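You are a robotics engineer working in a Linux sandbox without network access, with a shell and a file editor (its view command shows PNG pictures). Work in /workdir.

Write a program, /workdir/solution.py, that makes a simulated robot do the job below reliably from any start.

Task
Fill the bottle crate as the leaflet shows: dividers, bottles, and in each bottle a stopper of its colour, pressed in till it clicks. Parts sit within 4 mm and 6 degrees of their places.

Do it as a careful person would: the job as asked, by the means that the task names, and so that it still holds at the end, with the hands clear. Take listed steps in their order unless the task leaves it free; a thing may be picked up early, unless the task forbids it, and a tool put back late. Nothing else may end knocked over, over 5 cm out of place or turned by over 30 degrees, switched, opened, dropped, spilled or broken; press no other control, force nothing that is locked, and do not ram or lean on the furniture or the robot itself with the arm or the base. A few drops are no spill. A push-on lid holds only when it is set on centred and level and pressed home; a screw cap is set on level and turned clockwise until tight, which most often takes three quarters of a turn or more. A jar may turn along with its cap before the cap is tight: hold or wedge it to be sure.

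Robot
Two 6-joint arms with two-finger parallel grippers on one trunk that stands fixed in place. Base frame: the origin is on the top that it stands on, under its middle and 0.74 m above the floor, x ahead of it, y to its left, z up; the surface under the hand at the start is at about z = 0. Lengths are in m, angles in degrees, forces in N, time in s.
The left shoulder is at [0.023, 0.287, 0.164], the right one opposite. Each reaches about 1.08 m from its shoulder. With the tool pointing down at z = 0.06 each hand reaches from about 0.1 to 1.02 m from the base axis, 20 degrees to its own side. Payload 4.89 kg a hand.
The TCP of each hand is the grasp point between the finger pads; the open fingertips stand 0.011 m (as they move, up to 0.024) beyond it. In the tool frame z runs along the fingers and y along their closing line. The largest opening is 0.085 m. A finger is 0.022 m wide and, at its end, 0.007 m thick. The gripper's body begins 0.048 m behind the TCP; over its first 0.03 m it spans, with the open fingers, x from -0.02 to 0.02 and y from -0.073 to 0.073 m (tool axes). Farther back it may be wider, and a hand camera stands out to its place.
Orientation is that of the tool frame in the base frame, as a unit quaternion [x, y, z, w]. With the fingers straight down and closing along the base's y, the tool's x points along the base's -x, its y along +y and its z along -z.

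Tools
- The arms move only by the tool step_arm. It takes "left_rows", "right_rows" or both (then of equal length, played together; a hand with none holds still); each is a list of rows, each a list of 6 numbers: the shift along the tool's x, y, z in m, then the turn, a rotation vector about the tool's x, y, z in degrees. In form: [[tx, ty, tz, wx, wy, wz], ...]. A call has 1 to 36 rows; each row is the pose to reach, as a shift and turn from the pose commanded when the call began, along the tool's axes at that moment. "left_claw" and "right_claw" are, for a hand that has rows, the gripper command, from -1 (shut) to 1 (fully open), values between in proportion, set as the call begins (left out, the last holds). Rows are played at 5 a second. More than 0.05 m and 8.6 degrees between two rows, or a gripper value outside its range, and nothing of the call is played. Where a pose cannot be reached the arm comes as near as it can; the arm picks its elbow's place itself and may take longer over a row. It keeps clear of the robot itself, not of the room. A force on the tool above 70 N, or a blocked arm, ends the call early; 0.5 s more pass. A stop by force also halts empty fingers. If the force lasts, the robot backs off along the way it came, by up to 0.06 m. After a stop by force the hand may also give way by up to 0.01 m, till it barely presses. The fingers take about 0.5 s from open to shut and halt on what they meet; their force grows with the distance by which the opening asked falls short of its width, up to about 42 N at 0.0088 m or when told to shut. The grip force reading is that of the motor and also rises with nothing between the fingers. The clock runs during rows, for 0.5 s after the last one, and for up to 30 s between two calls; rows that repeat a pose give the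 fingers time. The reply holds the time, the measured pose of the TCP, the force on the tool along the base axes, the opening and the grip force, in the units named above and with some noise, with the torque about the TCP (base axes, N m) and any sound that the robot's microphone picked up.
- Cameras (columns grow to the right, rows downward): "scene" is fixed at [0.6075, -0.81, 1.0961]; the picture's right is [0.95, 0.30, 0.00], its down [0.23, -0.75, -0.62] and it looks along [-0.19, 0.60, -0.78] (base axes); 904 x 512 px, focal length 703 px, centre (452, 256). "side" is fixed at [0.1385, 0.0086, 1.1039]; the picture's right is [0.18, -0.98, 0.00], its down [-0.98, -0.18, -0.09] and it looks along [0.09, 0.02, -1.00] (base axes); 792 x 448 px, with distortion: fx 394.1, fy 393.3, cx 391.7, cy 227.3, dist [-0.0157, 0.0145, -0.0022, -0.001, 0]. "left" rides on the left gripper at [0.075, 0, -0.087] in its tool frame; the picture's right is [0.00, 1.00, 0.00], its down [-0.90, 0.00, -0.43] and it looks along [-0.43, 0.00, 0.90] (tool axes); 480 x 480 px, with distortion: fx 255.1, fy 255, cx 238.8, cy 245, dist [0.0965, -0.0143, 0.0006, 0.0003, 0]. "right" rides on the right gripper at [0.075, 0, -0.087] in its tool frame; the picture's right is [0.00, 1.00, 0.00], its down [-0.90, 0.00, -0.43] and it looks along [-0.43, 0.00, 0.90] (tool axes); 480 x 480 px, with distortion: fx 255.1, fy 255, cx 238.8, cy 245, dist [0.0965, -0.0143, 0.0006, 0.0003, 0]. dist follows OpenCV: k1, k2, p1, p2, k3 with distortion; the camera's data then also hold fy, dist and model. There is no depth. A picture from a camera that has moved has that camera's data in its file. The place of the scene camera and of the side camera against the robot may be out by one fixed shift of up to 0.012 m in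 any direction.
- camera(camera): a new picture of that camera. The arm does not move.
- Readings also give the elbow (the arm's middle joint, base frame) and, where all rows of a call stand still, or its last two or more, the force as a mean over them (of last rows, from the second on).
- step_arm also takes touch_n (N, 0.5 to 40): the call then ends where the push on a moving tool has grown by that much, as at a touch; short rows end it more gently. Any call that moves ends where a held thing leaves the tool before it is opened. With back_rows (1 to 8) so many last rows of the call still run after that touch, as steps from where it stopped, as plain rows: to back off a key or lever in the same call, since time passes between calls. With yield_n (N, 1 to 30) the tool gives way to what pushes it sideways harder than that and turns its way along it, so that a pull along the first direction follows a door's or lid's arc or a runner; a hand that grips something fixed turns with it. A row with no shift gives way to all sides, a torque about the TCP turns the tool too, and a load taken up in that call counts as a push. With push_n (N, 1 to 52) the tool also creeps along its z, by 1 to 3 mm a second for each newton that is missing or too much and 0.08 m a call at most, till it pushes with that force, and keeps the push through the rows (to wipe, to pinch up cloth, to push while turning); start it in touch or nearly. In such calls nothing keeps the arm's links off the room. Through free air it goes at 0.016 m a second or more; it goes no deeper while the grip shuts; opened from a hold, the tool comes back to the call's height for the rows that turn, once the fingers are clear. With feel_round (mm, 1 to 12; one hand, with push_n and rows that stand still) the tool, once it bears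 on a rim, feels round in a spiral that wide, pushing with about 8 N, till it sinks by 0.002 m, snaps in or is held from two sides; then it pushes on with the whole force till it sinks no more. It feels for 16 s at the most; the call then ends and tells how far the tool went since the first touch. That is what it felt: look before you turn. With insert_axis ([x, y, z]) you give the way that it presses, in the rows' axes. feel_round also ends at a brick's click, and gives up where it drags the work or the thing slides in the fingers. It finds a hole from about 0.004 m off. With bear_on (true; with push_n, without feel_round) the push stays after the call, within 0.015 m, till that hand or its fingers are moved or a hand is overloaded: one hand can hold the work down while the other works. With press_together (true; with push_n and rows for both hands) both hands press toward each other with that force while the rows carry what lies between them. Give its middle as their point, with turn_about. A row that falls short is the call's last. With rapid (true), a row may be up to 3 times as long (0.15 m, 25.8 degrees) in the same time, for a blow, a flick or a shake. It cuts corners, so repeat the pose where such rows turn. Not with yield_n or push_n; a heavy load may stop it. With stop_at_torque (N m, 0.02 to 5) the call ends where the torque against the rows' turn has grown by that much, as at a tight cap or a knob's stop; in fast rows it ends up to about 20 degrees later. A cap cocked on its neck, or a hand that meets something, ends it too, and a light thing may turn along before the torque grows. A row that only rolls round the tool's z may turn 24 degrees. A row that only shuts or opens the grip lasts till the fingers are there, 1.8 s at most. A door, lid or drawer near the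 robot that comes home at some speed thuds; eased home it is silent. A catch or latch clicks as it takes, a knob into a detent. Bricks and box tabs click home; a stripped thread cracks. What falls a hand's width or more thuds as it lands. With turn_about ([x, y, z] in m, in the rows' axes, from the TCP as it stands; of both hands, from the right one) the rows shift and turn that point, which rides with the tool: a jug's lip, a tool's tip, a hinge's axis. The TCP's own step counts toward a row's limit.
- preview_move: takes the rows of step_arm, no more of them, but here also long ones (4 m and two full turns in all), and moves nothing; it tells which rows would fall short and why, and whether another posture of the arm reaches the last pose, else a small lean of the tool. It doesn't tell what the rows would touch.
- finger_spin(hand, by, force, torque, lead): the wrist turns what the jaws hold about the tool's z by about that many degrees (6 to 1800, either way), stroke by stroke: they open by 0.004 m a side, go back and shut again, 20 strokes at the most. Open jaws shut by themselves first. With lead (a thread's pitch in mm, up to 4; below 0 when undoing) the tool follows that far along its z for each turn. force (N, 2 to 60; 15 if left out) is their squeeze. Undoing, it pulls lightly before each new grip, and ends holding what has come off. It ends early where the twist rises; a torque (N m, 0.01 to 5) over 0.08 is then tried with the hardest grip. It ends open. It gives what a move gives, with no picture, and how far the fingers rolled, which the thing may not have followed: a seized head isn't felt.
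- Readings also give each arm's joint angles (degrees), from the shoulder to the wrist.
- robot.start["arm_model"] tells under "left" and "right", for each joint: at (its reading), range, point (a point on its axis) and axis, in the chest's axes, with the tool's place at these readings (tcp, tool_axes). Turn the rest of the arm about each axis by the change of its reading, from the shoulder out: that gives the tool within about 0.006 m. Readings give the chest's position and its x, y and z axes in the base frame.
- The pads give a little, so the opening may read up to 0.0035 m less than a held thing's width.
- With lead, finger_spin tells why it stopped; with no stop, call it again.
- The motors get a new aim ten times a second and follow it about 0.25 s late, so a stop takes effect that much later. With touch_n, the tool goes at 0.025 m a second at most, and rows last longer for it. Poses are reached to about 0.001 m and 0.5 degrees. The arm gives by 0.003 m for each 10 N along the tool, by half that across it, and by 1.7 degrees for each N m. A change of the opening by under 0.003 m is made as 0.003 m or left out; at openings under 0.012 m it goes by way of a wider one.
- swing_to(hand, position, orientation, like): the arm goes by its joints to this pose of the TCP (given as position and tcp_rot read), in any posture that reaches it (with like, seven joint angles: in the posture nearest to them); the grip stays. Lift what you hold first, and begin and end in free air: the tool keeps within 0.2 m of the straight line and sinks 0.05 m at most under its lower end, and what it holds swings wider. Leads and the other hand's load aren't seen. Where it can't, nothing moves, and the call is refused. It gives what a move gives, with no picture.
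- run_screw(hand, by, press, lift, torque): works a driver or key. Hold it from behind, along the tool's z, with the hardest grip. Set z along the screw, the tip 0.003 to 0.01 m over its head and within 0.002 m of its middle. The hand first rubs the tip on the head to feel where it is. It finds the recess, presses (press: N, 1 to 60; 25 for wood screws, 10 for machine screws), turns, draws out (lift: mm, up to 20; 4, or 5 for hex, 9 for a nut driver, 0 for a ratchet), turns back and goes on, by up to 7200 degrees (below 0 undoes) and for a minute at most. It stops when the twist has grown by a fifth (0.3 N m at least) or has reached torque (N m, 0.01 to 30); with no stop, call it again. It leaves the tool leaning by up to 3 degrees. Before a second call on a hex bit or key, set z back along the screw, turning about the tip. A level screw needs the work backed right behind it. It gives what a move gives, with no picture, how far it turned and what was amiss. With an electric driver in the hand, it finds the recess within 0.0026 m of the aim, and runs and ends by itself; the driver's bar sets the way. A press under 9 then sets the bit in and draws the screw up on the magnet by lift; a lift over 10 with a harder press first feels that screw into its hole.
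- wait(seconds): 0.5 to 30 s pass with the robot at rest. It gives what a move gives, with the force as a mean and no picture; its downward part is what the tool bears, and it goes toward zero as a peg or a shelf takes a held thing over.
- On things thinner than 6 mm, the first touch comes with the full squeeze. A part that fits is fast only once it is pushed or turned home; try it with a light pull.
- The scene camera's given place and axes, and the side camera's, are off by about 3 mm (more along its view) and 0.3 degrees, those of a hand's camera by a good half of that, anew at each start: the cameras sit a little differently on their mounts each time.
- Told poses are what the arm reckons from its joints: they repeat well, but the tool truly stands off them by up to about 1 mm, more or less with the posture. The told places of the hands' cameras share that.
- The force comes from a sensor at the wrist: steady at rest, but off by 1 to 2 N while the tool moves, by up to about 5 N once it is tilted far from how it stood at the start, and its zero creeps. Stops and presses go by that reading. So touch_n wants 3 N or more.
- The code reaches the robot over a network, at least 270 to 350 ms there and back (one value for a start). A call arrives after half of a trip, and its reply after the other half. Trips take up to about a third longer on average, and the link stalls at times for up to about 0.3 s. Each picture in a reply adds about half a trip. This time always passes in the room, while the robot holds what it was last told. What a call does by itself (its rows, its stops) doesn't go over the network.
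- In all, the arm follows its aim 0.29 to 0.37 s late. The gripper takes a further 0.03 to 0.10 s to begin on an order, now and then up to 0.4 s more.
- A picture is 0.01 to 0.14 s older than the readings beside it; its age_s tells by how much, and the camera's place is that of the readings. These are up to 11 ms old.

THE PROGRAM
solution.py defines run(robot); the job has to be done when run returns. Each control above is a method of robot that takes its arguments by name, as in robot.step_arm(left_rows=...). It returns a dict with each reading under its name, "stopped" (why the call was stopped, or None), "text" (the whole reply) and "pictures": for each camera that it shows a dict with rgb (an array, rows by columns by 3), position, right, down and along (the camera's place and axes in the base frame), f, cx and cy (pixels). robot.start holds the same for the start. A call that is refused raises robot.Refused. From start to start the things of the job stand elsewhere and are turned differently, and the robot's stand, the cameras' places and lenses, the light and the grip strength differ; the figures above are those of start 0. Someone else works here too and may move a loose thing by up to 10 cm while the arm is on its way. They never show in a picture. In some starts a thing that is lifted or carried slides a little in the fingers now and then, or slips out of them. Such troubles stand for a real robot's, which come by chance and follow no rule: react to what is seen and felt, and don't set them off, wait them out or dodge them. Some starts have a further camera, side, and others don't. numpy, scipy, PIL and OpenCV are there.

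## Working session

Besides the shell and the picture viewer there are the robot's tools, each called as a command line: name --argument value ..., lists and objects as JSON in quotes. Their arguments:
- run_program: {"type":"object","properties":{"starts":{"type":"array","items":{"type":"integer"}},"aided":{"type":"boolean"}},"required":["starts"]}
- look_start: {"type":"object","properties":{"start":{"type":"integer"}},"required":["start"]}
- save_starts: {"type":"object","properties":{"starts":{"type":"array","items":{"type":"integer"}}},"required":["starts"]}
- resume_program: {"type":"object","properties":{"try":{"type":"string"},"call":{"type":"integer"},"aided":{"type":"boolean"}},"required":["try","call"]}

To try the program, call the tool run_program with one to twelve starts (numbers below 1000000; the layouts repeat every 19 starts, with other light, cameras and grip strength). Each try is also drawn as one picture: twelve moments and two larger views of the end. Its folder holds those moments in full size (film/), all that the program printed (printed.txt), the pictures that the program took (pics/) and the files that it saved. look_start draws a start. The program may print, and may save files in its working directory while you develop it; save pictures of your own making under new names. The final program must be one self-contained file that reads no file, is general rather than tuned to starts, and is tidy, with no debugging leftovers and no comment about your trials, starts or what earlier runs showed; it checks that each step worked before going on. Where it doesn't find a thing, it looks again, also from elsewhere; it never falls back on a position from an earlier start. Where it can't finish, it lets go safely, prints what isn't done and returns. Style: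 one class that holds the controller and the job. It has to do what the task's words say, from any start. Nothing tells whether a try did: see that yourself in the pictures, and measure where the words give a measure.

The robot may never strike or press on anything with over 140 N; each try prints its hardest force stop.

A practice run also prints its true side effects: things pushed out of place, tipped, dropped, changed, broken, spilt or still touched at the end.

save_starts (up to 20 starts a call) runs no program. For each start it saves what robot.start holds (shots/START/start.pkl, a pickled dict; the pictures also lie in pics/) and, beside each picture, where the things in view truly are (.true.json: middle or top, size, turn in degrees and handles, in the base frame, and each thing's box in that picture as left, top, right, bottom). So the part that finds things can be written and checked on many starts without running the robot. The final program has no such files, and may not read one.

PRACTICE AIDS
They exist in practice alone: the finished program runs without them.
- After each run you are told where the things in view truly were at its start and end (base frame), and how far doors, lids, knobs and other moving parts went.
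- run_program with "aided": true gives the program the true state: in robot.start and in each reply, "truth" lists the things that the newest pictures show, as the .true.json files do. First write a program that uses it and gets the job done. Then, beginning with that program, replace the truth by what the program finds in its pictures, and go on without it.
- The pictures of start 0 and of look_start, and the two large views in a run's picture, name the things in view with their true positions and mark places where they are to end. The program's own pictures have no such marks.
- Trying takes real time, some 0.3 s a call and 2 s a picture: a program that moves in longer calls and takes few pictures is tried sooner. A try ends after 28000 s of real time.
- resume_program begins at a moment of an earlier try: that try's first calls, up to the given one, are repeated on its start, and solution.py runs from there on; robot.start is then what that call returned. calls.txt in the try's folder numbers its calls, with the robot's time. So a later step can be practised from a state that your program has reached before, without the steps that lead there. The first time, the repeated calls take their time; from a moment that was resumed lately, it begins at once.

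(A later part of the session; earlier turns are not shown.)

```bash
cd /workdir && cat src/10_arm.py
```

```text
    # ------------------------------------------------------------------ kinematics

    def joints_for(self, hand, poses):
        """Joint angles (elbow up) for a stack of tool poses; NaN where out of reach."""
        poses = np.reshape(poses, (-1, 4, 4))
        mirror = self.mirror[hand]
        tool_x, tool_z = poses[:, :3, 0] * mirror, poses[:, :3, 2] * mirror
        wrist = (poses[:, :3, 3] - self.foot[hand]) * mirror - self.WRIST_TO_TCP * tool_z
        with np.errstate(invalid="ignore"):
            pan = (np.arctan2(wrist[:, 1], wrist[:, 0])
                   - np.arcsin(self.WRIST_SIDE / np.hypot(wrist[:, 0], wrist[:, 1])))
            out = np.c_[np.cos(pan), np.sin(pan), 0 * pan]
            side = np.c_[-np.sin(pan), np.cos(pan), 0 * pan]
            link = np.cross(tool_z, side)
            link /= np.linalg.norm(link, axis=1, keepdims=True)
            end = wrist - self.WRIST_LINK * link
            far, high = np.sum(end * out, 1), end[:, 2] - self.SHOULDER_HEIGHT
            upper, fore = self.UPPER_ARM, self.FOREARM
            elbow = np.arccos((far ** 2 + high ** 2 - upper ** 2 - fore ** 2) / (2 * upper * fore))
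            lift = np.arctan2(far, high) - np.arctan2(fore * np.sin(elbow),
                                                      upper + fore * np.cos(elbow))
            bend = lift + elbow - np.arctan2(-link[:, 2], np.sum(link * out, 1))
            swing = np.arccos(np.sum(tool_z * side, 1))
            roll = np.arctan2(np.sum(tool_x * np.cross(link, tool_z), 1), -np.sum(tool_x * link, 1))
            joints = np.degrees(np.c_[pan, lift, elbow, bend, swing, roll])
            low, high = self.joint_range[hand]
            usable = np.all((joints > low + 3) & (joints < high - 3), axis=1)
            usable &= (np.abs(joints[:, 2] - 80) < 68) & (np.abs(joints[:, 4] - 90) < 68)
        joints[~usable] = np.nan
        return joints

    def skeleton(self, hand, joints):
        """Tool poses, and the links as (start, end, radius), for a stack of joint angles."""
        pan, lift, elbow, bend, swing, roll = np.radians(np.reshape(joints, (-1, 6))).T[..., None]
        mirror, up = self.mirror[hand], np.array([0, 0, 1.0])
        out = np.c_[np.cos(pan), np.sin(pan), 0 * pan] * mirror
        side = np.c_[-np.sin(pan), np.cos(pan), 0 * pan] * mirror
        foot = self.foot[hand] + 0 * out
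        shoulder = foot + self.SHOULDER_HEIGHT * up
        knee = shoulder + self.UPPER_ARM * (np.sin(lift) * out + np.cos(lift) * up)
        end = knee + self.FOREARM * (np.sin(lift + elbow) * out + np.cos(lift + elbow) * up)
        pitch = lift + elbow - bend
        link = np.cos(pitch) * out - np.sin(pitch) * up
        below = -np.sin(pitch) * out - np.cos(pitch) * up
        tool_z = np.sin(swing) * below + np.cos(swing) * side
        across = np.sin(swing) * side - np.cos(swing) * below
        tool_x = np.sin(roll) * across - np.cos(roll) * link
        corner = end + self.WRIST_SIDE * side
        wrist = corner + self.WRIST_LINK * link
        poses = np.tile(np.eye(4), (len(out), 1, 1))
        poses[:, :3] = np.stack([tool_x, np.cross(tool_z, tool_x), tool_z,
                                 wrist + self.WRIST_TO_TCP * tool_z], axis=2)
        links = [(foot + 0.03 * up, shoulder, 0.068),
                 (shoulder, shoulder + 0.138 * side, 0.082),
                 (shoulder + 0.138 * side, knee + 0.138 * side, 0.055),
                 (knee + 0.02 * side, knee + 0.15 * side, 0.064),
                 (knee + 0.007 * side, end + 0.007 * side, 0.069),
                 (end, corner, 0.047),
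                 (corner - 0.02 * link, wrist, 0.047),
                 (wrist - 0.02 * tool_z, wrist + 0.1 * tool_z, 0.045)]
        return poses, links

    def measured(self, hand):
        frame = self.pose(self.state[hand + "_position"])
        frame[:3, :3] = Rotation.from_quat(self.state[hand + "_tcp_rot"]).as_matrix()
        return frame

    def joints(self, hand):
        return np.delete(self.state[hand + "_joint angles"], 2).astype(float)

    def opening(self, hand):
        return self.state[hand + "_gripper_width"]

    @staticmethod
    def fingertip(opening):
        """How far the fingertips stand beyond the TCP at this opening."""
        return 0.024 - 0.057 * (1 - np.sqrt(1 - ((opening / 2 - 0.005) / 0.057) ** 2))

    # ------------------------------------------------------------------ clearance

    @classmethod
    def gripper_spheres(cls, opening):
        """The gripper with its camera as rows of x, y, z and radius, in the tool frame."""
        tip, half = cls.fingertip(opening), opening / 2
        spheres = [(0, 0, z, 0.04) for z in (-0.105, -0.135)]
        spheres += [(0, y, -0.071, 0.024) for y in (-0.02, 0, 0.02)]
        spheres += [(0.08, y, -0.094, 0.021) for y in (-0.012, 0.012)]
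        spheres += [(-0.044, y, z, 0.02) for y in (-0.015, 0.015) for z in (-0.087, -0.108)]
        for s in (-1, 1):
            spheres += [(x, s * (half + r), tip - z, r) for x in (-0.0075, 0, 0.0075)
                        for z, r in ((0.0035, 0.004), (0.011, 0.0048), (0.02, 0.006), (0.03, 0.007))]
            spheres += [(x, s * (half + y), tip - 0.046, 0.012)
                        for x in (-0.008, 0.008) for y in (0.008, 0.021)]
            spheres += [(0, s * (half / 2 + 0.035), tip / 2 - 0.058, 0.02),
                        (0, s * 0.053, -0.085, 0.02)]
        return np.array(spheres)

    @staticmethod
    def part_spheres(thing):
        """A part as spheres in its own frame."""
        if thing.kind == "bottle":
            return np.array([(0, 0, z, 0.025) for z in (0.025, 0.05, 0.07, 0.09)]
                            + [(x, y, 0.008, 0.008) for x in (-0.012, 0.012) for y in (-0.012, 0.012)]
                            + [(0, 0, 0.137, 0.016)])
        if thing.kind == "stopper":
            return np.array([(0, 0, 0.009, 0.009), (0, 0, 0.02, 0.015)])
        return np.array([(x, 0, z, 0.004) for x in np.linspace(-0.06, 0.06, 7)
                         for z in (0.004, 0.032, 0.06)])

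    def solids_of(self, thing):
        """A thing as rounded boxes: (frame, half sizes, radius)."""
        def box(size):
            return [(thing.pose @ self.pose((0, 0, size[2] / 2)), size / 2, 0)]

        def rod(low, high, radius):
            return thing.pose @ self.pose((0, 0, (low + high) / 2)), (0, 0, (high - low) / 2), radius

        if thing.kind == "bottle":
            return [rod(0.015, 0.09, 0.026), rod(0.11, 0.144, 0.016)]
        if thing.kind == "stopper":
            return [rod(0.009, 0.015, 0.009),
                    (thing.pose @ self.pose((0, 0, 0.022)), (0.005, 0.005, 0), 0.0105)]
        if thing.kind == "leaflet":
            length, depth, height = self.LEAFLET
            slope = self.pose((0, 0, height / 2), 90, -np.degrees(np.arctan2(height, depth)))
            return [(thing.pose @ slope, (np.hypot(depth, height) / 2, length / 2, 0), 0.004),
                    (thing.pose @ self.pose((0, depth / 4, 0.06)), (length / 2, depth / 4, 0.06), 0)]
        return box({"crate": self.CRATE, "divider": self.DIVIDER,
                    "rack": self.RACK, "block": self.BLOCK}[thing.kind])

    def fixed_solids(self):
        """The mast between the two arms: its foot, its plate, its leaning rod and its head."""
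        return [(self.pose((0, 0, 0.02)), (0.02, 0.02, 0.03), 0.035),
                (self.pose((-0.02, 0, 0.1)), (0.092, 0.03, 0.017), 0.003),
                (self.pose((-0.107, 0, 0.55), 0, -13.4), (0, 0, 0.47), 0.028),
                (self.pose((-0.13, 0, 0.9)), (0, 0, 0.2), 0.12)]

    def arm_spheres(self, hand, joints, opening, load=None):
        """Spheres that cover the links and those that cover gripper and load, and the links."""
        poses, links = self.skeleton(hand, joints)
        body = []
        for start, end, radius in links[1:]:
            count = int(np.linalg.norm(end[0] - start[0]) / 0.045) + 2
            centres = np.linspace(start, end, count, axis=1)
            body.append(np.dstack([centres, np.full(centres.shape[:2], radius + 0.002)]))
        local = self.gripper_spheres(opening)
        if load is not None:
            carried = self.part_spheres(load.thing)
            local = np.r_[local, np.c_[self.apply(load.grip, carried[:, :3]), carried[:, 3]]]
        centres = local[:, :3] @ poses[:, :3, :3].transpose(0, 2, 1) + poses[:, None, :3, 3]
        tool = np.dstack([centres, np.broadcast_to(local[:, 3], centres.shape[:2])])
        return np.concatenate(body, axis=1), tool, links

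    def arm_extent(self, hand):
        body, tool, _ = self.arm_spheres(hand, self.joints(hand), self.opening(hand))
        spheres = np.r_[body[0], tool[0]]
        return np.max(spheres[:, :2] + spheres[:, 3:], axis=0)

    @staticmethod
    def gap_to_link(spheres, start, end, radius):
        """For each posture the smallest gap between its spheres and a link."""
        along = (end - start)[:, None]
        rel = spheres[..., :3] - start[:, None]
        share = np.clip(np.sum(rel * along, -1) / np.sum(along ** 2, -1), 0, 1)
        gaps = np.linalg.norm(rel - share[..., None] * along, axis=-1) - spheres[..., 3]
        return gaps.min(axis=1) - radius

    def room_at(self, points, ignore=()):
        """The distance from each point to the nearest thing."""
        solids = self.fixed_solids()
        for thing in self.things:
            if thing not in ignore:
                solids += self.solids_of(thing)
        return self.gap_to(points, solids)

    @staticmethod
    def gap_to(points, solids):
        """The distance from each point to the nearest of some rounded boxes."""
        room = np.full(points.shape[:-1], np.inf)
        for frame, half, radius in solids:
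            outside = np.maximum(np.abs((points - frame[:3, 3]) @ frame[:3, :3]) - half, 0)
            room = np.minimum(room, np.sqrt(np.einsum("...k,...k->...", outside, outside)) - radius)
        return room

    def clearance(self, hand, joints, opening=None, load=None, ignore=(), other=True):
        """The smallest gap to anything, for a stack of joint angles; -1 where out of reach.

        other: True for the other arm as it stands, its joint angles, or None for its foot alone.
        """
        joints = np.reshape(joints, (-1, 6))
        result = np.full(len(joints), -1.0)
        usable = ~np.isnan(joints[:, 0])
        if not usable.any():
            return result
        opening = self.opening(hand) if opening is None else opening
        body, tool, links = self.arm_spheres(hand, joints[usable], opening, load)
        spheres = np.concatenate([body, tool], axis=1)
        centres, radii = spheres[..., :3], spheres[..., 3]
        gaps = [np.min(self.walls - centres[..., :2] - radii[..., None], axis=(1, 2)),
                np.min(centres[..., 2] - radii, axis=1) + 0.008]
        gaps.append(np.min(self.room_at(centres, (*ignore, load and load.thing)) - radii, axis=1))
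        front = np.concatenate([body[:, -8:], tool], axis=1)
        gaps += [self.gap_to_link(front, *link) - 0.016 for link in links[:3]]
        gaps += [self.gap_to_link(tool, start, end, 0.051) for start, end, _ in links[4:6]]
        second = self.other(hand)
        frames, far_links = self.skeleton(second, self.joints(second) if other is True or other is None
                                          else other)
        tcp, axis = frames[:, :3, 3], frames[:, :3, 2]
        far_links.append((tcp - 0.03 * axis, tcp - 0.09 * axis, 0.1))
        if self.held[second]:
            far_links.append((tcp, (frames @ self.held[second].grip)[:, :3, 3], 0.035))
        gaps += [self.gap_to_link(spheres, *link) - 0.012
                 for link in far_links[:1 if other is None else None]]
        result[usable] = np.min(gaps, axis=0)
        return result

    def can_swing(self, hand, pans, load=None):
        """Which of these angles the shoulder gets to without sweeping through a tall thing."""
        every = np.arange(-180, 181)
        start, end, radius = self.skeleton(hand, every[:, None] * np.eye(6)[0])[1][1]
        room = self.room_at(np.linspace(start, end, 8), [load and load.thing]).min(axis=0) - radius
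        now = self.joints(hand)[0]
        blocked = every[room < min(0.006, np.interp(now, every, room) - 0.001)]
        low, high = max(blocked[blocked < now], default=-180), min(blocked[blocked > now], default=180)
        return (pans > low) & (pans < high)

    def other(self, hand):
        return self.HANDS[1 - self.HANDS.index(hand)]

    # ------------------------------------------------------------------ paths

    @staticmethod
    def joint_line(start, end, step=2.0):
        span = np.max(np.abs(end - start) * [1, 1, 1, 0.5, 0.5, 0.25])
        return np.linspace(start, end, int(span / step) + 2)

    def find_path(self, hand, start, goal, **scene):
        """Corners of a free path in joint space, or None. A bottle stays upright on it."""
        load = scene.get("load")
        ends = self.clearance(hand, [start, goal], **scene)
        if ends[1] < 0:
            return None
        needs = np.minimum(ends - 0.002, 0.02)

        def free(a, b):
            line = self.joint_line(a, b)
            poses = self.skeleton(hand, line)[0]
            usable = np.all(np.abs(self.joints_for(hand, poses) - line) < 1, axis=1)
            if not usable[-1] or not usable[np.argmax(usable):].all():
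                return False
            if load is not None and load.thing.kind == "bottle":
                tilts = self.tilt_of(poses @ load.grip)
                if tilts.max() > max(10, tilts[0] + 1, tilts[-1] + 1):
                    return False
            away = np.linalg.norm(poses[:, None, :3, 3] - tips, axis=2)
            wanted = np.minimum(0.02, np.min(needs + 0.1 * np.maximum(away - 0.03, 0), axis=1))
            return np.all(self.clearance(hand, line, **scene) >= wanted)

        first, last = self.skeleton(hand, [start, goal])[0]
        tips = np.array([first[:3, 3], last[:3, 3]])
        if free(start, goal):
            return [start, goal]
        for height in np.arange(max(tips[:, 2]), 0.5, 0.035):
            a, b = self.joints_for(hand, [self.raised(p, height - p[2, 3]) for p in (first, last)])
            if not np.isnan(a + b).any() and free(a, b) and free(start, a) and free(b, goal):
                return [start, a, b, goal]
        trees = [[[start]], [[goal]]]
        for _ in range(250):
            via = self.random_posture(hand, start, goal)
            if self.clearance(hand, via, **scene)[0] < 0.02:
                continue
            joined = []
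            for tree in trees:
                nearest = sorted(tree, key=lambda path: np.abs(path[-1] - via)[:3].sum())[:2]
                branch = next((path for path in [tree[0]] + nearest[:len(tree) - 1]
                               if free(path[-1], via)), None)
                if branch is not None:
                    tree.append(branch + [via])
                    joined.append(branch)
            if len(joined) == 2:
                return joined[0] + [via] + joined[1][::-1]
        return None

    def random_posture(self, hand, start, goal):
        """A posture near one of the two given ones, or a high one between them."""
        share = np.clip(self.random.uniform(-0.5, 1.5), 0, 1)
        near = start + share * (goal - start)
        via = near + self.random.normal(size=6) * [20, 15, 20, 0, 0, 40] * self.random.uniform(0.2, 1.3)
        if self.random.uniform() < 0.4:
            via[1:3] = self.random.choice(self.HIGH_POSTURES)
        low, high = self.joint_range[hand]
        via = np.clip(via, low + 4, high - 4)
        via[3] += via[1] + via[2] - near[1] - near[2]
        return via

    # ------------------------------------------------------------------ moving

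    def play(self, hand, poses, opening=None, **options):
        """Moves the tool through the poses, one a row. Returns why it stopped, or None."""
        stopped = None
        while len(poses) and not stopped:
            rows = np.array([self.offset(self.aim[hand], pose) for pose in poses[:36]])
            count = np.argmax(np.r_[np.linalg.norm(rows[:, 3:], axis=1) > 170, True])
            part, poses = poses[:count], poses[count:]
            call = {hand + "_rows": rows[:count].tolist()}
            if opening is not None:
                call[hand + "_claw"] = float(np.clip(2 * opening / self.FULL_OPENING - 1, -1, 1))
            self.state = self.robot.step_arm(**call, **options)
            stopped = self.state["stopped"]
            self.clicks += bool(re.search(r"heard:.*(snap|click)", self.state["text"]))
            strayed = np.linalg.norm(self.offset(part[-1], self.measured(hand))[:3]) > 0.0025
            self.aim[hand] = self.measured(hand) if stopped or strayed else part[-1]
        load = self.held[hand]
        if load and self.opening(hand) < 0.6 * load.hold.width:
            load.thing.pose = self.aim[hand] @ load.grip
            self.lose(hand, load, "slipped out of the fingers")
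        return stopped

    def lose(self, hand, load, how):
        """Notes that a part has fallen, and ends the present step."""
        self.held[hand], self.lost = None, (hand, load)
        self.fallen.add((load.thing.kind, load.thing.colour))
        self.forget(load.thing)
        raise RuntimeError(f"the {load.thing.kind} {how}")

    def move(self, hand, goal, stride=0.025, **options):
        """A straight move that starts and ends gently."""
        offset = self.offset(self.aim[hand], goal)
        count = int(1.5 * max(np.linalg.norm(offset[:3]) / stride, np.linalg.norm(offset[3:]) / 8)) + 1
        t = np.arange(1, count + 1) / count
        return self.play(hand, self.between(self.aim[hand], goal, t * t * (3 - 2 * t)), **options)

    def feel(self, hand, goals, stride, touch):
        """A slow move to a pose, or through several, that ends at a touch. Returns the way left."""
        corners, poses = [self.aim[hand], *np.reshape(goals, (-1, 4, 4))], []
        for start, end in zip(corners, corners[1:]):
            count = int(np.linalg.norm(self.offset(start, end) / [1, 1, 1, 600, 600, 600]) / stride) + 1
            poses += list(self.between(start, end, np.arange(1, count + 1) / count))
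        stopped = self.play(hand, poses, touch_n=touch)
        return np.linalg.norm(self.offset(self.aim[hand], corners[-1])[:3]) if stopped else 0

    def set_fingers(self, hand, opening):
        self.play(hand, [self.aim[hand]] * 3, opening)

    def accepts(self, hand, path):
        """Whether the robot's own check lets the arm go along a path."""
        line = np.concatenate([self.joint_line(a, b) for a, b in zip(path, path[1:])])
        picks = np.unique(np.linspace(0, len(line) - 1, 36).astype(int))
        rows = np.array([self.offset(self.aim[hand], p) for p in self.skeleton(hand, line[picks])[0]])
        for before, turn in zip(rows[:, 3:], rows[1:, 3:]):
            if np.linalg.norm(turn - before) > 180:
                turn -= 360 * self.unit(turn)
        try:
            return "fall short" not in self.robot.preview_move(**{hand + "_rows": rows.tolist()})["text"]
        except self.robot.Refused:
            return False

    def follow(self, hand, path, opening=None):
        """Plays a path that is given by its corners in joint space."""
        stride = 0.03 if self.held[hand] else 0.045
        poses = []
        for start, end in zip(path, path[1:]):
            fine = self.skeleton(hand, np.linspace(start, end, 121))[0]
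            shift = np.linalg.norm(np.diff(fine[:, :3, 3], axis=0), axis=1)
            turn = Rotation.from_matrix(fine[:-1, :3, :3].transpose(0, 2, 1) @ fine[1:, :3, :3])
            rows = np.r_[0, np.cumsum(np.maximum(shift / stride, np.degrees(turn.magnitude()) / 7.5))]
            if rows[-1] > 0.01:
                pace = np.r_[0.35, 0.7, np.ones(max(int(np.ceil(rows[-1] - 2.1)), 0)), 0.7, 0.35]
                shares = np.interp(np.cumsum(pace) / pace.sum(), rows / rows[-1], np.linspace(0, 1, 121))
                poses += list(self.skeleton(hand, start + shares[:, None] * (end - start))[0])
        if not poses:
            poses = [self.aim[hand]] * (opening is not None)
        if not poses:
            return
        stopped = self.play(hand, poses, opening)
        if stopped or np.linalg.norm(self.measured(hand)[:3, 3] - poses[-1][:3, 3]) > 0.006:
            raise RuntimeError(f"the {hand} arm did not get where it was sent: {stopped}")

    def posture(self, hand):
        """The joint angles of the pose last commanded."""
        joints = self.joints_for(hand, self.aim[hand])[0]
        return self.joints(hand) if np.isnan(joints[0]) else joints

    def rest_postures(self, hand):
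        """Postures with the hand high up, those nearest to the present one first."""
        now = self.posture(hand)
        postures = np.array([(pan, lift, elbow, lift + elbow, 90, np.clip(now[5], -150, 150))
                             for pan in range(-150, 121, 15)
                             for lift, elbow in self.HIGH_POSTURES])
        postures = postures[self.can_swing(hand, postures[:, 0])]
        postures = postures[self.clearance(hand, postures, other=None) > 0.015]
        return postures[np.argsort(np.abs(postures - now)[:, :3] @ [1, 0.5, 0.25])]

    def room_for(self, hand, joints, **scene):
        """A path that takes the other arm clear of these postures, or None."""
        second = self.other(hand)
        alone = np.minimum(self.clearance(hand, joints, other=None, **scene), 0.025)

        def gaps(posture):
            return self.clearance(hand, joints, other=posture, **scene)

        def lets_pass(posture):
            return np.all(gaps(posture) >= np.minimum(alone, 0.001))

        now = self.posture(second)
        lack = np.max(alone - gaps(now))
        if lack > 0:
            postures = self.rest_postures(second)
            postures = postures[self.clearance(second, postures) > 0.015]
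            lacks = np.array([np.max(alone - gaps(posture)) for posture in postures])
            for index in np.argsort(np.ceil(np.maximum(lacks, 0) / 0.005), kind="stable")[:4]:
                if lacks[index] < lack and lets_pass(postures[index]):
                    path = self.find_path(second, now, postures[index])
                    if path and self.accepts(second, path):
                        return path
        return [now] if lets_pass(now) else None

    def rate(self, hand, tracks, **scene):
        """The cost of each track, a row of tool poses: lower with more room, infinite if blocked."""
        count, length = tracks.shape[:2]
        joints = self.joints_for(hand, tracks)
        joints[~self.can_swing(hand, joints[:, 0], scene.get("load"))] = np.nan
        gaps = self.clearance(hand, joints, other=None, **scene).reshape(count, length).min(axis=1)
        costs = (np.abs(joints[::length] - self.posture(hand)) @ [2, 1, 1, 1, 1, 1.5]) / 1000
        costs += 1.5 * np.clip(1 - gaps / 0.025, 0, 1) ** 2 + (180 - self.tilt_of(tracks[:, -1])) / 60
        for failed_hand, failed in self.failed_poses:
            alike = np.linalg.norm((tracks[:, 0] - failed)[:, :3] * [1, 1, 1, 10], axis=(1, 2)) < 0.5
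            costs += alike * (failed_hand == hand)
        return np.where(gaps > 0.003, costs, np.inf)

    @staticmethod
    def option(hand, track, cost, opening=None, ignore=(), onward=None, **more):
        """Something that a hand could go and do.

        track: the tool poses that it takes. opening: that of the fingers, if it is to change.
        ignore: the things that it may touch there. onward: the pose to which it goes afterwards.
        """
        return SimpleNamespace(hand=hand, track=track, cost=cost, opening=opening, ignore=ignore,
                               onward=track[0] if onward is None else onward, **more)

    def go_to_best(self, options):
        """Takes a hand to the start of the cheapest option's track that has a free path.

        The other arm makes room if it has to. Returns that option, or None.
        """
        effort = dict.fromkeys(self.HANDS, 0)
        for option in sorted(options, key=lambda o: o.cost):
            hand, opening, ignore = option.hand, option.opening, option.ignore
            if np.isinf(option.cost) or effort[hand] >= 48:
                continue
            start, track = self.posture(hand), self.joints_for(hand, option.track)
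            scene = dict(opening=opening, load=self.held[hand])
            least_room = self.room_for(hand, np.r_[[start], track], ignore=ignore, **scene)
            alone = least_room and self.find_path(hand, start, track[0], other=None, **scene)
            effort[hand] += 8 if least_room else 1
            if not alone:
                continue
            way = np.concatenate([*(self.joint_line(a, b, 8) for a, b in zip(alone, alone[1:])), track])
            onward = self.joints_for(hand, option.onward)[0]
            for needed in (np.r_[way, self.joint_line(track[0], onward, 8)], way, None):
                room = least_room if needed is None else self.room_for(hand, needed, ignore=ignore, **scene)
                path = room and self.find_path(hand, start, track[0], other=room[-1], **scene)
                if path:
                    self.follow(self.other(hand), room)
                    if not self.accepts(hand, [*path, track[-1]]):
                        break
                    self.last_pose = hand, option.track[0]
                    self.follow(hand, path, opening)
                    return option
        return None
```

```bash
cd /workdir && cut -c1-230 runs/042_start64/log.txt | head -150; cat src/dev_dropdiv_tail.py; cat src/dev_common.py; cat src/dev_real_only.py; cat mk
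```

```text
STEP divider None [-0.031, 0.0] cpu 1
    #2 t3.0 l n8 {} [0.2582, 0.1482, 0.386] e [0.4, -0.3, 0.3, 0.1, 0.0, -0.1] F [0.5, -0.3, 0.8] T [0.07, 0.04, -0.03] w 0.0853 
    #3 picture 0 left
  calibrate left 0.95 [1.1, -1.2, 0.4, 0.0, -0.0, 0.0]
      new red bottle#0 [0.184, 0.054]  err [-0.8, 1.3, 0.0] tilt 0.0/0 
      new red bottle#1 [0.41, 0.053]  err [-1.9, 0.8, -0.0] tilt 0.0/0 
      new green bottle#3 [0.508, 0.015]  err [13.4, -8.9, -0.0] tilt 0.0/0 
      new green bottle#4 [0.261, 0.261]  err [-1.6, 1.2, 0.0] tilt 0.0/0 
      new  crate#8 [0.37, -0.108]  notruth GHOST
      new cream bottle#15 [0.097, 0.084]  err [-1.0, 0.5, -0.0] tilt 0.0/0 
      new cream bottle#19 [0.377, 0.211]  err [-1.4, -0.0, 0.0] tilt 0.0/0 
      new green stopper#28 [0.155, -0.138]  err [-0.3, 0.1, -0.0] tilt 0.0/0 
    #5 t7.0 r n7 {} [0.396, -0.4386, 0.3866] e [0.4, 0.2, -0.3, 0.1, -0.3, -0.0] F [0.4, -0.2, -0.4] T [0.05, 0.08, -0.01] w 0.0853 
    #6 picture 1 right
  calibrate right 0.95 [-0.8, -1.2, 2.0, 0.0, -0.1, 0.3]
      new  divider#37 [0.485, -0.327]  err [-2.1, 0.7, 0.0] tilt 0.0/0 dyaw -0.4 
      new  divider#38 [0.47, -0.381]  err [-0.4, 0.6, -0.0] tilt 0.0/0 dyaw -1.0 
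      new  block#42 [0.311, -0.387]  err [-2.7, -1.7, 0.0] tilt 0.0/0 
      new  rack#47 [0.476, -0.358]  err [-2.0, -2.9, 0.0] tilt 0.0/0 
      new cream stopper#65 [0.484, -0.202]  err [-1.1, -1.0, 0.0] tilt 0.0/0 
      new cream stopper#66 [0.458, -0.458]  err [-1.2, -1.1, 0.0] tilt 0.0/0 
      new red stopper#69 [0.335, -0.25]  err [-0.6, 0.4, -0.0] tilt 0.0/0 
      new red stopper#70 [0.445, -0.255]  err [-2.2, 1.9, 0.0] tilt 0.0/0 
      new green stopper#72 [0.262, -0.256]  err [-3.0, -0.1, -0.0] tilt 0.0/0 
    #8 t13.2 l n10 {'left_claw': 1.0} [0.5899, 0.1503, 0.3699] e [0.3, 0.0, 0.2, 0.1, 0.0, 0.2] F [0.3, 0.0, 0.4] T [-0.03, 0.02, 0.0] w 0.0853 
    #9 picture 2 left
      new  leaflet#107 [0.656, 0.039]  err [-4.9, 4.2, -0.5] tilt 0.0/0 
    #11 t18.9 r n15 {'right_claw': 1.0} [0.5895, -0.45, 0.3696] e [0.0, 0.5, 0.4, -0.0, 0.1, -0.1] F [0.6, 0.6, -0.3] T [-0.12, 0.08, -0.05] w 0.0853 
    #12 picture 3 right
    #14 t22.7 l n7 {'left_claw': 1.0} [0.4594, 0.2996, 0.37] e [-0.2, -0.7, -0.1, -0.1, -0.0, -0.0] F [0.4, -1.1, 0.8] T [0.1, 0.03, -0.01] w 0.0853 
    #15 picture 4 left
    #17 t28.5 r n14 {'right_claw': 1.0} [0.3295, -0.0003, 0.3693] e [0.2, -0.3, 0.8, -0.1, -0.2, -0.0] F [0.8, 0.6, -0.6] T [-0.08, 0.15, 0.0] w 0.0853 
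    #18 picture 5 right
    #20 t35.4 r n17 {'right_claw': 1.0} [0.3295, -0.6002, 0.3701] e [0.5, -0.2, 0.1, -0.2, -0.1, 0.2] F [0.9, 0.5, -0.3] T [-0.08, 0.13, 0.0] w 0.0853 
    #21 picture 6 right
    #23 t39.8 l n7 {'left_claw': 1.0} [0.3297, 0.4496, 0.3701] e [-0.2, -0.4, -0.2, 0.0, -0.1, 0.2] F [0.7, -0.3, 0.8] T [0.01, 0.1, 0.02] w 0.0853 
    #24 picture 7 left
    #26 t45.1 r n10 {'right_claw': -0.48} [0.4447, -0.3741, 0.1486] e [0.3, -0.4, -0.6, 0.2, -0.1, -0.1] F [0.1, 0.0, 0.1] T [0.01, 0.0, 0.0] w 0.0224 
  pick right divider [0.469, -0.381] lean 0 cost 0.85
    #27 picture 8 right
  measure divider#38 True share 0.89 moved [0.9, -0.6, 0.0] err [-0.1, 0.1, -0.0] tilt 0.0/0 dyaw -0.5
    #28 t47.8 r n2 {} [0.4458, -0.3741, 0.1269] e [0.3, 0.2, 0.1, 0.1, -0.1, 0.2] F [0.1, 0.1, 0.4] T [-0.01, 0.01, 0.0] w 0.0224 
    #29 t50.8 r n10 {'touch_n': 5} [0.4465, -0.3746, 0.0781] e [-0.1, 0.1, -0.1, 0.1, -0.1, 0.2] F [0.3, -0.1, 0.0] T [0.02, 0.04, 0.0] w 0.0224 
    #30 t52.6 r n3 {'right_claw': -1.0} [0.4465, -0.3746, 0.0781] e [-0.1, 0.1, -0.1, 0.1, -0.1, 0.2] F [0.1, -0.4, 0.3] T [0.05, 0.03, 0.0] w 0.006 
    #31 t54.4 r n4 {} [0.4461, -0.3745, 0.1118] e [0.3, 0.1, 0.2, 0.1, -0.1, 0.2] F [-0.1, 0.1, -0.8] T [-0.02, -0.01, -0.01] w 0.006 
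  insert
    #33 t56.6 r n4 {} [0.4459, -0.3747, 0.1656] e [0.4, -0.2, 0.4, 0.1, -0.1, 0.2] F [0.0, 0.4, -0.8] T [-0.05, 0.02, 0.0] w 0.006 
DROP divider [0.47, -0.382, 0.1]
    #34 t58.6 r n1 {'right_claw': -0.67} [0.446, -0.3647, 0.1656] e [0.6, 0.2, 0.5, 0.1, -0.1, -0.0] F [0.3, -0.3, -0.1] T [0.03, 0.06, -0.02] w 0.014 
    #35 t60.4 r n3 {'right_claw': -1.0} [0.446, -0.3647, 0.1656] e [0.6, 0.2, 0.5, 0.1, -0.1, -0.0] F [0.5, 0.0, -0.2] T [-0.01, 0.09, 0.0] w 0.0 
Trying again: the divider slipped out of the fingers.
    #36 t62.2 r n3 {'right_claw': -0.67} [0.446, -0.3647, 0.1656] e [0.6, 0.2, 0.5, 0.1, -0.1, -0.0] F [0.3, -0.1, -0.2] T [0.0, 0.05, -0.01] w 0.014 
    #38 t68.8 r n8 {'right_claw': 1.0} [0.5902, -0.4501, 0.3697] e [-0.3, -0.1, 0.2, 0.1, -0.2, -0.1] F [0.5, 0.5, -0.4] T [-0.08, 0.11, 0.01] w 0.0853 
    #39 picture 9 right
      new  divider#258 [0.466, -0.401] askew notruth GHOST
    #41 t73.5 r n6 {'right_claw': 1.0} [0.5899, -0.2999, 0.37] e [0.1, 0.1, 0.0, 0.3, -0.1, 0.1] F [0.5, 0.3, -0.6] T [-0.05, 0.12, -0.01] w 0.0853 
    #42 picture 10 right
      askew  divider#258 [0.439, -0.319] 1 err [-3.7, 0.5, -12.7] tilt 52.8/72 dyaw -9.2
    #44 t79.8 r n12 {'right_claw': 1.0} [0.5897, -0.4498, 0.3699] e [0.2, -0.2, 0.2, -0.1, 0.0, 0.1] F [-0.3, 0.4, 0.1] T [-0.04, 0.0, 0.01] w 0.0853 
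    #45 picture 11 right
      askew  divider#258 [0.439, -0.319] 1 err [-3.7, 0.5, -12.7] tilt 52.8/72 dyaw -9.2
      new  divider#310 [0.479, -0.315] askew err [-6.7, 16.8, -11.9] tilt 166.8/9 dyaw -2.5 
    #47 t85.3 r n5 {'right_claw': 1.0} [0.4598, -0.4504, 0.3696] e [-0.4, -0.3, 0.3, -0.1, -0.0, -0.0] F [-0.1, 0.2, 0.5] T [-0.04, 0.0, 0.03] w 0.0853 
    #48 picture 12 right
      askew  divider#258 [0.439, -0.313] 2 err [-1.4, 1.7, 5.3] tilt 111.1/72 dyaw -36.6
      askew  divider#310 [0.489, -0.311] 2 err [-1.2, 12.4, -6.3] tilt 4.5/9 dyaw -1.7
    #50 t87.7 r n1 {'right_claw': 1.0} [0.4597, -0.45, 0.3694] e [-0.1, -0.3, 0.6, -0.1, -0.0, -0.0] F [-0.1, 0.3, 0.6] T [-0.05, 0.02, 0.04] w 0.0853 
    #51 picture 13 right
      askew  divider#258 [0.439, -0.313] 3 err [-1.9, 1.6, 5.5] tilt 110.9/72 dyaw -37.1
      askew  divider#310 [0.481, -0.315] 3 err [-4.0, 9.9, -2.6] tilt 6.3/9 dyaw 0.1
    #53 t151.3 r n8 {'right_claw': -0.06} [0.4318, -0.3575, 0.1483] e [-0.4, -0.1, 0.1, -0.0, 0.2, 0.2] F [0.2, 0.3, 0.0] T [-0.03, 0.04, -0.02] w 0.0405 
  drag divider [0.432, -0.357, 0.039] by [0.024, -0.138, 0.0] turn 28  cost 3.31
    #54 picture 14 right
      gone  divider#310 [0.481, -0.315] err [-4.0, 9.9, -2.6] tilt 6.3/9 dyaw 0.1
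      askew  divider#258 [0.44, -0.314] 1 err [-3.7, -0.6, -27.4] tilt 103.0/72 dyaw -5.9
  measure divider#258 True share 0.76 moved [-0.7, -5.4, 1.9] err [-5.1, -5.3, -27.3] tilt 106.3/72 dyaw -12.3
    #57 t168.7 r n16 {} [0.2395, -0.3297, 0.6602] e [-0.2, -0.7, 0.7, -0.2, 0.0, -0.1] F [0.2, 0.1, -0.3] T [0.0, 0.03, -0.02] w 0.0405 
    #59 t175.4 l n25 {'left_claw': -0.48} [0.5092, -0.3367, 0.1476] e [-0.3, 0.9, 0.4, -0.1, 0.0, -0.0] F [0.3, -0.1, 0.4] T [0.01, 0.05, -0.03] w 0.0224 
  pick left divider [0.486, -0.328] lean 0 cost 0.93
    #60 picture 15 left
      gone  divider#37 [0.486, -0.328] err [-2.1, -3.3, 0.0] tilt 0.0/9 dyaw -0.7
      askew  divider#258 [0.439, -0.32] 1 err [-5.1, -5.3, -27.3] tilt 106.3/72 dyaw -12.3
      new  divider#391 [0.477, -0.326] askew err [-4.7, 3.1, -3.0] tilt 13.0/9 dyaw 1.5 
  measure divider#37 False share -1.00 moved [0.0, 0.0, 0.0] err [-2.1, -3.3, 0.0] tilt 0.0/9 dyaw -0.7
Trying again: the divider does not show where it should be.
    #61 t179.9 l n3 {'left_claw': -0.14} [0.5094, -0.3364, 0.1479] e [-0.2, 0.6, 0.1, -0.2, 0.0, -0.0] F [0.3, -0.1, 0.5] T [0.01, 0.06, -0.03] w 0.0364 
    #62 t181.4 l n1 {} [0.5094, -0.3364, 0.1478] e [-0.2, 0.6, 0.2, -0.2, 0.0, -0.0] F [0.1, 0.1, 0.6] T [-0.03, 0.02, -0.03] w 0.0364 
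Trying again: no divider can be reached.
    #64 t192.1 r n13 {'right_claw': 1.0} [0.4599, -0.6, 0.37] e [0.0, -0.1, 0.0, -0.1, 0.0, 0.1] F [-0.1, 0.2, 0.5] T [-0.05, 0.02, 0.05] w 0.0853 
    #65 picture 16 right
      askew  divider#391 [0.477, -0.326] 1 err [-4.7, 3.1, -3.0] tilt 13.0/9 dyaw 1.5
      new  divider#416 [0.438, -0.316] askew err [2.5, -2.9, 9.4] tilt 103.5/72 dyaw 84.1 
    #67 t203.7 l n23 {'left_claw': 1.0} [0.4998, -0.2287, 0.3006] e [0.1, -0.4, 0.5, 0.1, -0.2, 0.1] F [0.0, -0.6, -0.1] T [0.11, -0.03, -0.02] w 0.0853 
    #68 t208.0 l n15 {'left_claw': 1.0} [0.4599, -0.1506, 0.3702] e [0.6, -0.1, 0.0, -0.1, -0.1, 0.1] F [-0.2, -1.4, -0.1] T [0.22, -0.06, -0.06] w 0.0853 
    #69 picture 17 left
      gone  divider#391 [0.477, -0.326] err [-4.7, 3.1, -3.0] tilt 13.0/9 dyaw 1.5
      askew  divider#416 [0.437, -0.312] 2 err [-2.3, 3.1, -1.3] tilt 114.8/72 dyaw -32.6
      new  divider#437 [0.469, -0.319] askew err [5.9, 3.8, 23.6] tilt 51.8/9 dyaw -1.0 
    #71 t215.4 l n6 {'left_claw': 1.0} [0.4596, -0.3005, 0.3699] e [0.5, 0.2, 0.3, -0.2, -0.3, 0.1] F [0.3, -0.5, 0.0] T [0.1, 0.02, -0.06] w 0.0853 
    #72 picture 18 left
      askew  divider#416 [0.438, -0.311] 3 err [-2.2, 3.7, -0.7] tilt 111.4/72 dyaw -38.4
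      askew  divider#437 [0.48, -0.331] 2 err [-3.7, 0.9, 0.5] tilt 14.8/9 dyaw -1.0
    #75 t229.9 r n25 {} [0.1703, -0.2512, 0.6608] e [0.6, 0.3, 0.1, 0.2, -0.1, -0.3] F [0.1, 0.1, -0.1] T [-0.03, 0.03, 0.0] w 0.0853 
    #77 t234.9 l n16 {'left_claw': 0.88} [0.3569, -0.3509, 0.0927] e [0.2, -0.3, -0.3, -0.1, -0.1, -0.2] F [0.2, 0.2, 0.6] T [-0.08, 0.13, 0.04] w 0.0804 
  pick left divider [0.438, -0.311] lean 40 cost 3.42
    #78 picture 19 left
      askew  divider#416 [0.439, -0.313] 4 err [-0.8, 1.2, 1.6] tilt 110.5/72 dyaw -36.7
      askew  divider#437 [0.477, -0.33] 3 err [-3.7, 0.8, 5.2] tilt 15.8/9 dyaw 1.5
  measure divider#416 True share 0.89 moved [6.2, -1.1, -2.0] err [4.5, -0.2, 0.8] tilt 108.1/72 dyaw -40.6
    #80 t247.1 l n19 {'left_claw': -0.48} [0.4826, -0.2992, 0.1529] e [0.2, -0.1, 0.3, 0.2, -0.1, -0.0] F [0.1, -0.7, 0.9] T [0.16, -0.02, -0.04] w 0.0216 
  pick left divider [0.477, -0.33] lean 16 cost 1.67
    #81 picture 20 left
      askew  divider#416 [0.432, -0.372] 1 err [0.6, 1.3, -8.0] tilt 69.2/72 dyaw -29.8
      askew  divider#437 [0.477, -0.33] 3 err [-3.7, 0.8, 5.2] tilt 15.8/9 dyaw 1.5
  measure divider#437 True share 0.91 moved [2.1, -5.8, 0.5] err [-3.6, -2.2, 5.4] tilt 17.4/9 dyaw -0.2
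    #82 t255.7 l n2 {} [0.473, -0.2983, 0.1304] e [0.4, -0.4, 0.0, 0.1, 0.2, 0.1] F [-0.2, -0.4, 0.5] T [0.12, -0.06, -0.05] w 0.0216 
    #83 t258.9 l n10 {'touch_n': 5} [0.4664, -0.3107, 0.0836] e [-0.1, -0.4, 0.0, 0.1, 0.2, 0.1] F [0.0, -0.4, 0.9] T [0.13, -0.02, -0.03] w 0.0216 
    #84 t261.0 l n3 {'left_claw': -1.0} [0.4666, -0.3105, 0.084] e [-0.2, -0.3, -0.5, -0.2, 0.1, 0.1] F [0.9, -0.3, 2.3] T [0.3, -0.1, -0.05] w 0.006 
    #85 t263.0 l n4 {} [0.4661, -0.3104, 0.1156] e [0.3, -0.1, 0.2, -0.0, 0.2, 0.1] F [-0.2, -1.0, -1.5] T [0.26, -0.05, -0.06] w 0.006 
  insert
    #87 t267.0 l n11 {} [0.3446, -0.0954, 0.1659] e [0.5, -0.1, 0.1, -0.1, -0.2, 0.2] F [0.6, -0.8, 0.1] T [0.13, 0.08, -0.03] w 0.006 
    #88 picture 21 left
      gone red stopper#70 [0.447, -0.257] notruth
      gone  divider#416 [0.432, -0.372] notruth
      new  rack#533 [0.438, -0.277]  err [7.0, -12.1, -18.0] tilt 0.0/22 
  measure crate#8 True share 0.91 moved [2.1, 7.1, 0.0] err [0.2, -0.2, -0.0] tilt 0.0/0 dyaw 0.0
  measure_load divider [0.79, 0.87, 0.89, 0.82] change [4.3, -0.1, -1.2, -0.1, -4.4, 0.2] err [-0.1, 0.5, 2.8] tilt 4.5/4 dyaw 0.0
    #89 t272.9 l n4 {} [0.33, -0.0739, 0.1518] e [0.6, -0.3, -0.8, -0.1, 0.2, 0.0] F [0.3, -0.8, 0.3] T [0.12, 0.06, -0.02] w 0.006 
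    #90 t281.4 l n36 {'touch_n': 4} [0.335, -0.0738, 0.1294] e [0.4, -0.5, -0.3, 0.2, -0.1, 0.0] F [0.2, -0.6, 0.4] T [0.11, 0.02, -0.01] w 0.006 
    #91 t282.8 l n1 {'touch_n': 4} [0.335, -0.0737, 0.1284] e [0.4, -0.4, -0.1, 0.2, -0.1, 0.0] F [0.1, -0.5, 0.5] T [0.11, 0.01, -0.02] w 0.006 
    #92 t287.2 l n16 {'touch_n': 20} [0.3352, -0.074, 0.0818] e [0.2, -0.7, 0.5, 0.2, -0.1, 0.0] F [0.3, -0.4, 0.6] T [0.06, 0.06, -0.03] w 0.006 
    #93 t289.4 l n11 {'touch_n': 5} [0.3352, -0.0738, 0.0803] e [0.8, -0.5, -8.0, 0.2, -0.2, 0.0] F [0.3, -0.7, 1.3] T [0.12, -0.03, -0.03] w 0.006 stopped in row 6 (left) TOUCH's line, as far along as the tool got
    #94 t291.4 l n3 {'left_claw': -0.48} [0.3352, -0.0738, 0.0803] e [-0.0, 0.0, -0.0, -0.0, 0.0, 0.0] F [0.2, -0.8, 0.6] T [0.12, 0.04, -0.05] w 0.022 
    #95 t293.7 l n5 {} [0.34, -0.0731, 0.1503] e [0.2, 0.5, -0.2, -0.0, 0.0, 0.0] F [0.2, -0.9, 0.3] T [0.14, 0.03, -0.05] w 0.022 
    #96 picture 22 left
  measure divider#437 True share 0.95 moved [-1.2, -0.7, 0.0] err [-1.6, 0.2, -0.0] tilt 0.0/0 dyaw -0.2
RESULT divider None [-0.031, 0.0] True
STEP divider None [0.031, 0.0] cpu 117
    #98 t300.9 r n13 {'right_claw': 1.0} [0.4605, -0.4493, 0.37] e [-0.8, -0.2, -0.3, 0.2, 0.1, -0.1] F [0.5, 1.2, -0.6] T [-0.22, 0.05, -0.02] w 0.0853 
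    #99 picture 23 right
      gone  rack#47 [0.477, -0.354] notruth
      new  divider#564 [0.524, -0.341] askew err [-3.2, -17.0, 34.5] tilt 90.2/90 dyaw -84.7 
    #102 t307.1 l n9 {} [0.1898, -0.0725, 0.3817] e [-0.7, -0.5, -0.5, 0.0, 0.1, -0.3] F [0.7, -0.7, 0.4] T [0.11, 0.1, -0.03] w 0.022 
    #104 t310.6 r n9 {'right_claw': 1.0} [0.4593, -0.1492, 0.37] e [-0.5, 0.9, -0.2, 0.3, 0.0, 0.2] F [0.5, 0.8, -0.6] T [-0.16, 0.06, -0.04] w 0.0853 
    #105 picture 24 right
      askew  divider#564 [0.526, -0.324] 2 err [2.5, -1.1, 0.5] tilt 88.4/90 dyaw 81.3
    #107 t317.1 r n12 {'right_claw': 1.0} [0.5898, -0.2991, 0.3705] e [0.4, 0.9, -0.4, 0.4, -0.1, -0.2] F [0.7, 1.2, -0.8] T [-0.16, 0.13, 0.05] w 0.0853 
    #108 picture 25 right
      askew  divider#564 [0.525, -0.323] 3 err [0.7, -0.4, 1.1] tilt 88.0/90 dyaw 81.5
    #110 t324.7 r n9 {'right_claw': 0.88} [0.5966, -0.3097, 0.0855] e [0.0, 0.9, -0.0, 0.4, -0.1, -0.2] F [0.1, 0.4, 0.0] T [-0.06, 0.01, 0.05] w 0.0804 
class Drop(Real):
    due=None; armed=False
    def seats(s): return super().seats()[:2]
    def complete(s,seat):
        if not hasattr(s,'rng'): s.rng=np.random.default_rng(int(s.robot.start['pictures']['left']['rgb'].sum()))
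        s.armed=True; return super().complete(seat)
    def play(s,hand,poses,opening=None,**k):
        if s.held[hand] and s.armed and not k:
            if s.due is None: s.due=int(s.rng.integers(4,16))
            if s.due<len(poses):
                n,s.due,s.armed=s.due,None,False; L=s.held[hand]
                if n: super().play(hand,poses[:n])
                print('DROP',L.thing.kind,r3((s.aim[hand]@L.grip)[:3,3]))
                super().play(hand,poses[n:n+1],L.hold.width+.008); return super().play(hand,[s.aim[hand]]*3,0)
            s.due-=len(poses)
        return super().play(hand,poses,opening,**k)
CLS=Drop

import pickle, time, traceback, builtins
LOG=open("log.txt","w")
def print(*a): LOG.write(" ".join(map(str,a))+"\n"); LOG.flush()
def r3(v,n=3): return np.round(np.array(v,float),n).tolist()
class Spy:
    """logs calls, keeps pictures"""
    def __init__(s,robot):
        s.r=robot; s.start=robot.start; s.Refused=robot.Refused; s.shots=[]; s.truth=robot.start.get('truth'); s.c=None; s.n=0; s.state=robot.start
    def step_arm(s,**k):
        r=s.r.step_arm(**k); s.n+=1; s.state=r
        h='left' if 'left_rows' in k else 'right'
        extra=[l for l in r['text'].split('\n') if not re.match(r'(t:|left|right|chest|truth)',l)]
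        o={a:b for a,b in k.items() if 'rows' not in a}
        tgt=s.c.displaced(s.c.aim[h],np.array(k[h+'_rows'][-1])); m=s.c.pose(r[h+'_position']); m[:3,:3]=Rotation.from_quat(r[h+'_tcp_rot']).as_matrix()
        print(f"    #{s.n} t{r['t']} {h[0]} n{len(k[h+'_rows'])}",{a:round(b,2) for a,b in o.items()},r[h+'_position'],'e',r3(s.c.offset(tgt,m)*[1e3,1e3,1e3,1,1,1],1),'F',r[h+'_wrist_force'],'T',r[h+'_torque'],'w',r[h+'_gripper_width'],' | '.join(extra).replace(' hand): the force on the tool changed by as much as was asked; the commanded pose now lies on the row',') TOUCH')[:150])
        return r
    def camera(s,camera):
        r=s.r.camera(camera=camera); s.n+=1; s.truth=r.get('truth'); c=s.c
        p=dict(r['pictures'][camera]); 
        p['rgb']=None
        L=c.held[camera]
        s.shots.append(dict(n=s.n,hand=camera,pic=p,truth=s.truth,tag=getattr(c,'tag',''),caller=[f.name for f in traceback.extract_stack()[-4:-1]],
            state={k:v for k,v in c.state.items() if k not in('pictures','truth','arm_model','text')},
            things=[(t.kind,t.colour,t.pose.copy(),t.serial) for t in c.things],flags={t.serial:(t.askew,t.measured,t.packed) for t in c.things},fallen=set(c.fallen),held=L and (L.thing.serial,L.grip.copy()),mount=c.mount[camera].copy()))
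        print(f"    #{s.n} picture {len(s.shots)-1} {camera}")
        return r
    def preview_move(s,**k):
        r=s.r.preview_move(**k); s.n+=1
        if 'short' in r['text']: print('    PREVIEW',r['text'][:20],r['text'][r['text'].find('('):][:150])
        return r
    def __getattr__(s,k): return getattr(s.r,k)
def add(s,kind,colour,P):
    x=s.new_thing(kind,colour); x.pose=P; s.things.append(x); return x
class Logged:
    add=add
    def complete(s,seat):
        s.tag=f"{seat.kind} {seat.colour} {r3(seat.pose[:2,3])}"; print("STEP",s.tag,"cpu %.0f"%time.process_time()); ok=super().complete(seat); print("RESULT",s.tag,ok); return ok
    def pick(s,o,spots): print('  pick',o.hand,o.part.kind,r3(o.part.pose[:2,3]),'lean %.0f cost %.2f'%(180-s.tilt_of(o.track[-1]),o.cost)); return super().pick(o,spots)
    def insert(s,*a): print('  insert'); return super().insert(*a)
    def put_down(s,*a): print('  put_down'); return super().put_down(*a)
    def advance(s,seat):
        try: return super().advance(seat)
        except (RuntimeError,s.robot.Refused): raise
        except Exception: print('CRASH',traceback.format_exc()); raise
    def drag(s,p,o): print('  drag',p.kind,r3(s.middle_of(p)),'by',r3(s.apply(o.move,s.middle_of(p))-s.middle_of(p)),'turn %.0f'%s.yaw_of(o.move),'pinch'*o.pinch,'cost %.2f'%o.cost); return super().drag(p,o)
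    def press_home(s,*a): print('  press'); return super().press_home(*a)
def drive(robot,cls):
    spy=Spy(robot); c=cls(spy); spy.c=c
    try: c.run(); print('END t',c.state['t'],'cpu %.0f'%time.process_time())
    except Exception: print('CRASH',traceback.format_exc())
    if getattr(robot,'fake',0)!=1: pickle.dump(dict(shots=spy.shots,start=dict(robot.start)),open('shots.pkl','wb'))
    return c
class Real(Logged,CrateFiller):
    def true_of(s,thing,far=0.04):
        T=s.robot.truth or []
        C=[t for t in T if t['name'].split()[-1]==thing.kind and thing.colour in(None,t['name'].split()[0])]
        d=[s.apply(thing.pose,[0,0,t['size'][2]/2])-t['centre'] for t in C]
        if not d: return None,None
        i=int(np.argmin([np.linalg.norm(v) for v in d]))
        return (C[i],d[i]) if np.linalg.norm(d[i])<far*(2 if thing.kind=='leaflet' else 1) else (None,None)
    def err(s,thing):
        t,d=s.true_of(thing)
        if t is None: return 'notruth'
        e=f"err {r3(d*1e3,1)} tilt {s.tilt_of(thing.pose):.1f}/{t['tilt']}"
        if thing.kind in('crate','divider'): e+=f" dyaw {(s.yaw_of(thing.pose)-t['yaw']+90)%180-90:.1f}"
        return e
    def study(s,view):
        before=list(s.things); super().study(view)
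        nm=lambda x:f"{x.colour or ''} {x.kind}#{x.serial} {r3(x.pose[:2,3])}"
        for x in before:
            if x not in s.things: print('      gone',nm(x),s.err(x))
        for x in s.things:
            if x not in before: print('      new',nm(x),'askew'*x.askew,s.err(x),'GHOST' if s.robot.truth and s.true_of(x)[0] is None else '')
            elif x.askew: print('      askew',nm(x),len(x.clues),s.err(x))
    def fit(s,view,*a):
        r=super().fit(view,*a); view.shares=getattr(view,'shares',[])+[round(float(r),2)]; return r
    def measure(s,thing,view):
        b=thing.pose.copy(); view.shares=[]; ok=super().measure(thing,view)
        print(f"  measure {thing.kind}#{thing.serial} {ok} share {max(view.shares,default=-1):.2f} moved {r3((thing.pose-b)[:3,3]*1e3,1)}",s.err(thing)); return ok
    def measure_load(s,hand,view):
        L=s.held[hand]; b=L.grip.copy(); view.shares=[]; r=super().measure_load(hand,view)
        print(f"  measure_load {L.thing.kind} {view.shares} change {r3(s.offset(b,L.grip)*[1e3,1e3,1e3,1,1,1],1)}",s.err(L.thing)); return r
    def calibrate(s,view):
        super().calibrate(view); print('  calibrate',view.hand,'%.2f'%s.mount_trust[view.hand],r3(s.offset(s.told_mount[view.hand],s.mount[view.hand])*[1e3,1e3,1e3,1,1,1],1))
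CLS=Real
def run(robot): return drive(robot,CLS)
#!/bin/bash
# usage: ./mk [devtail [extra]]
cd /workdir
cat src/[0-8]*.py > core.py
if [ -n "$2" ]; then cat core.py src/dev_common.py src/dev_$1_only.py src/dev_$2_tail.py > solution.py
elif [ -n "$1" ]; then cat core.py src/dev_common.py src/dev_$1_only.py > solution.py; else cat core.py src/90_run.py > solution.py; fi
python3 -m py_compile solution.py
```

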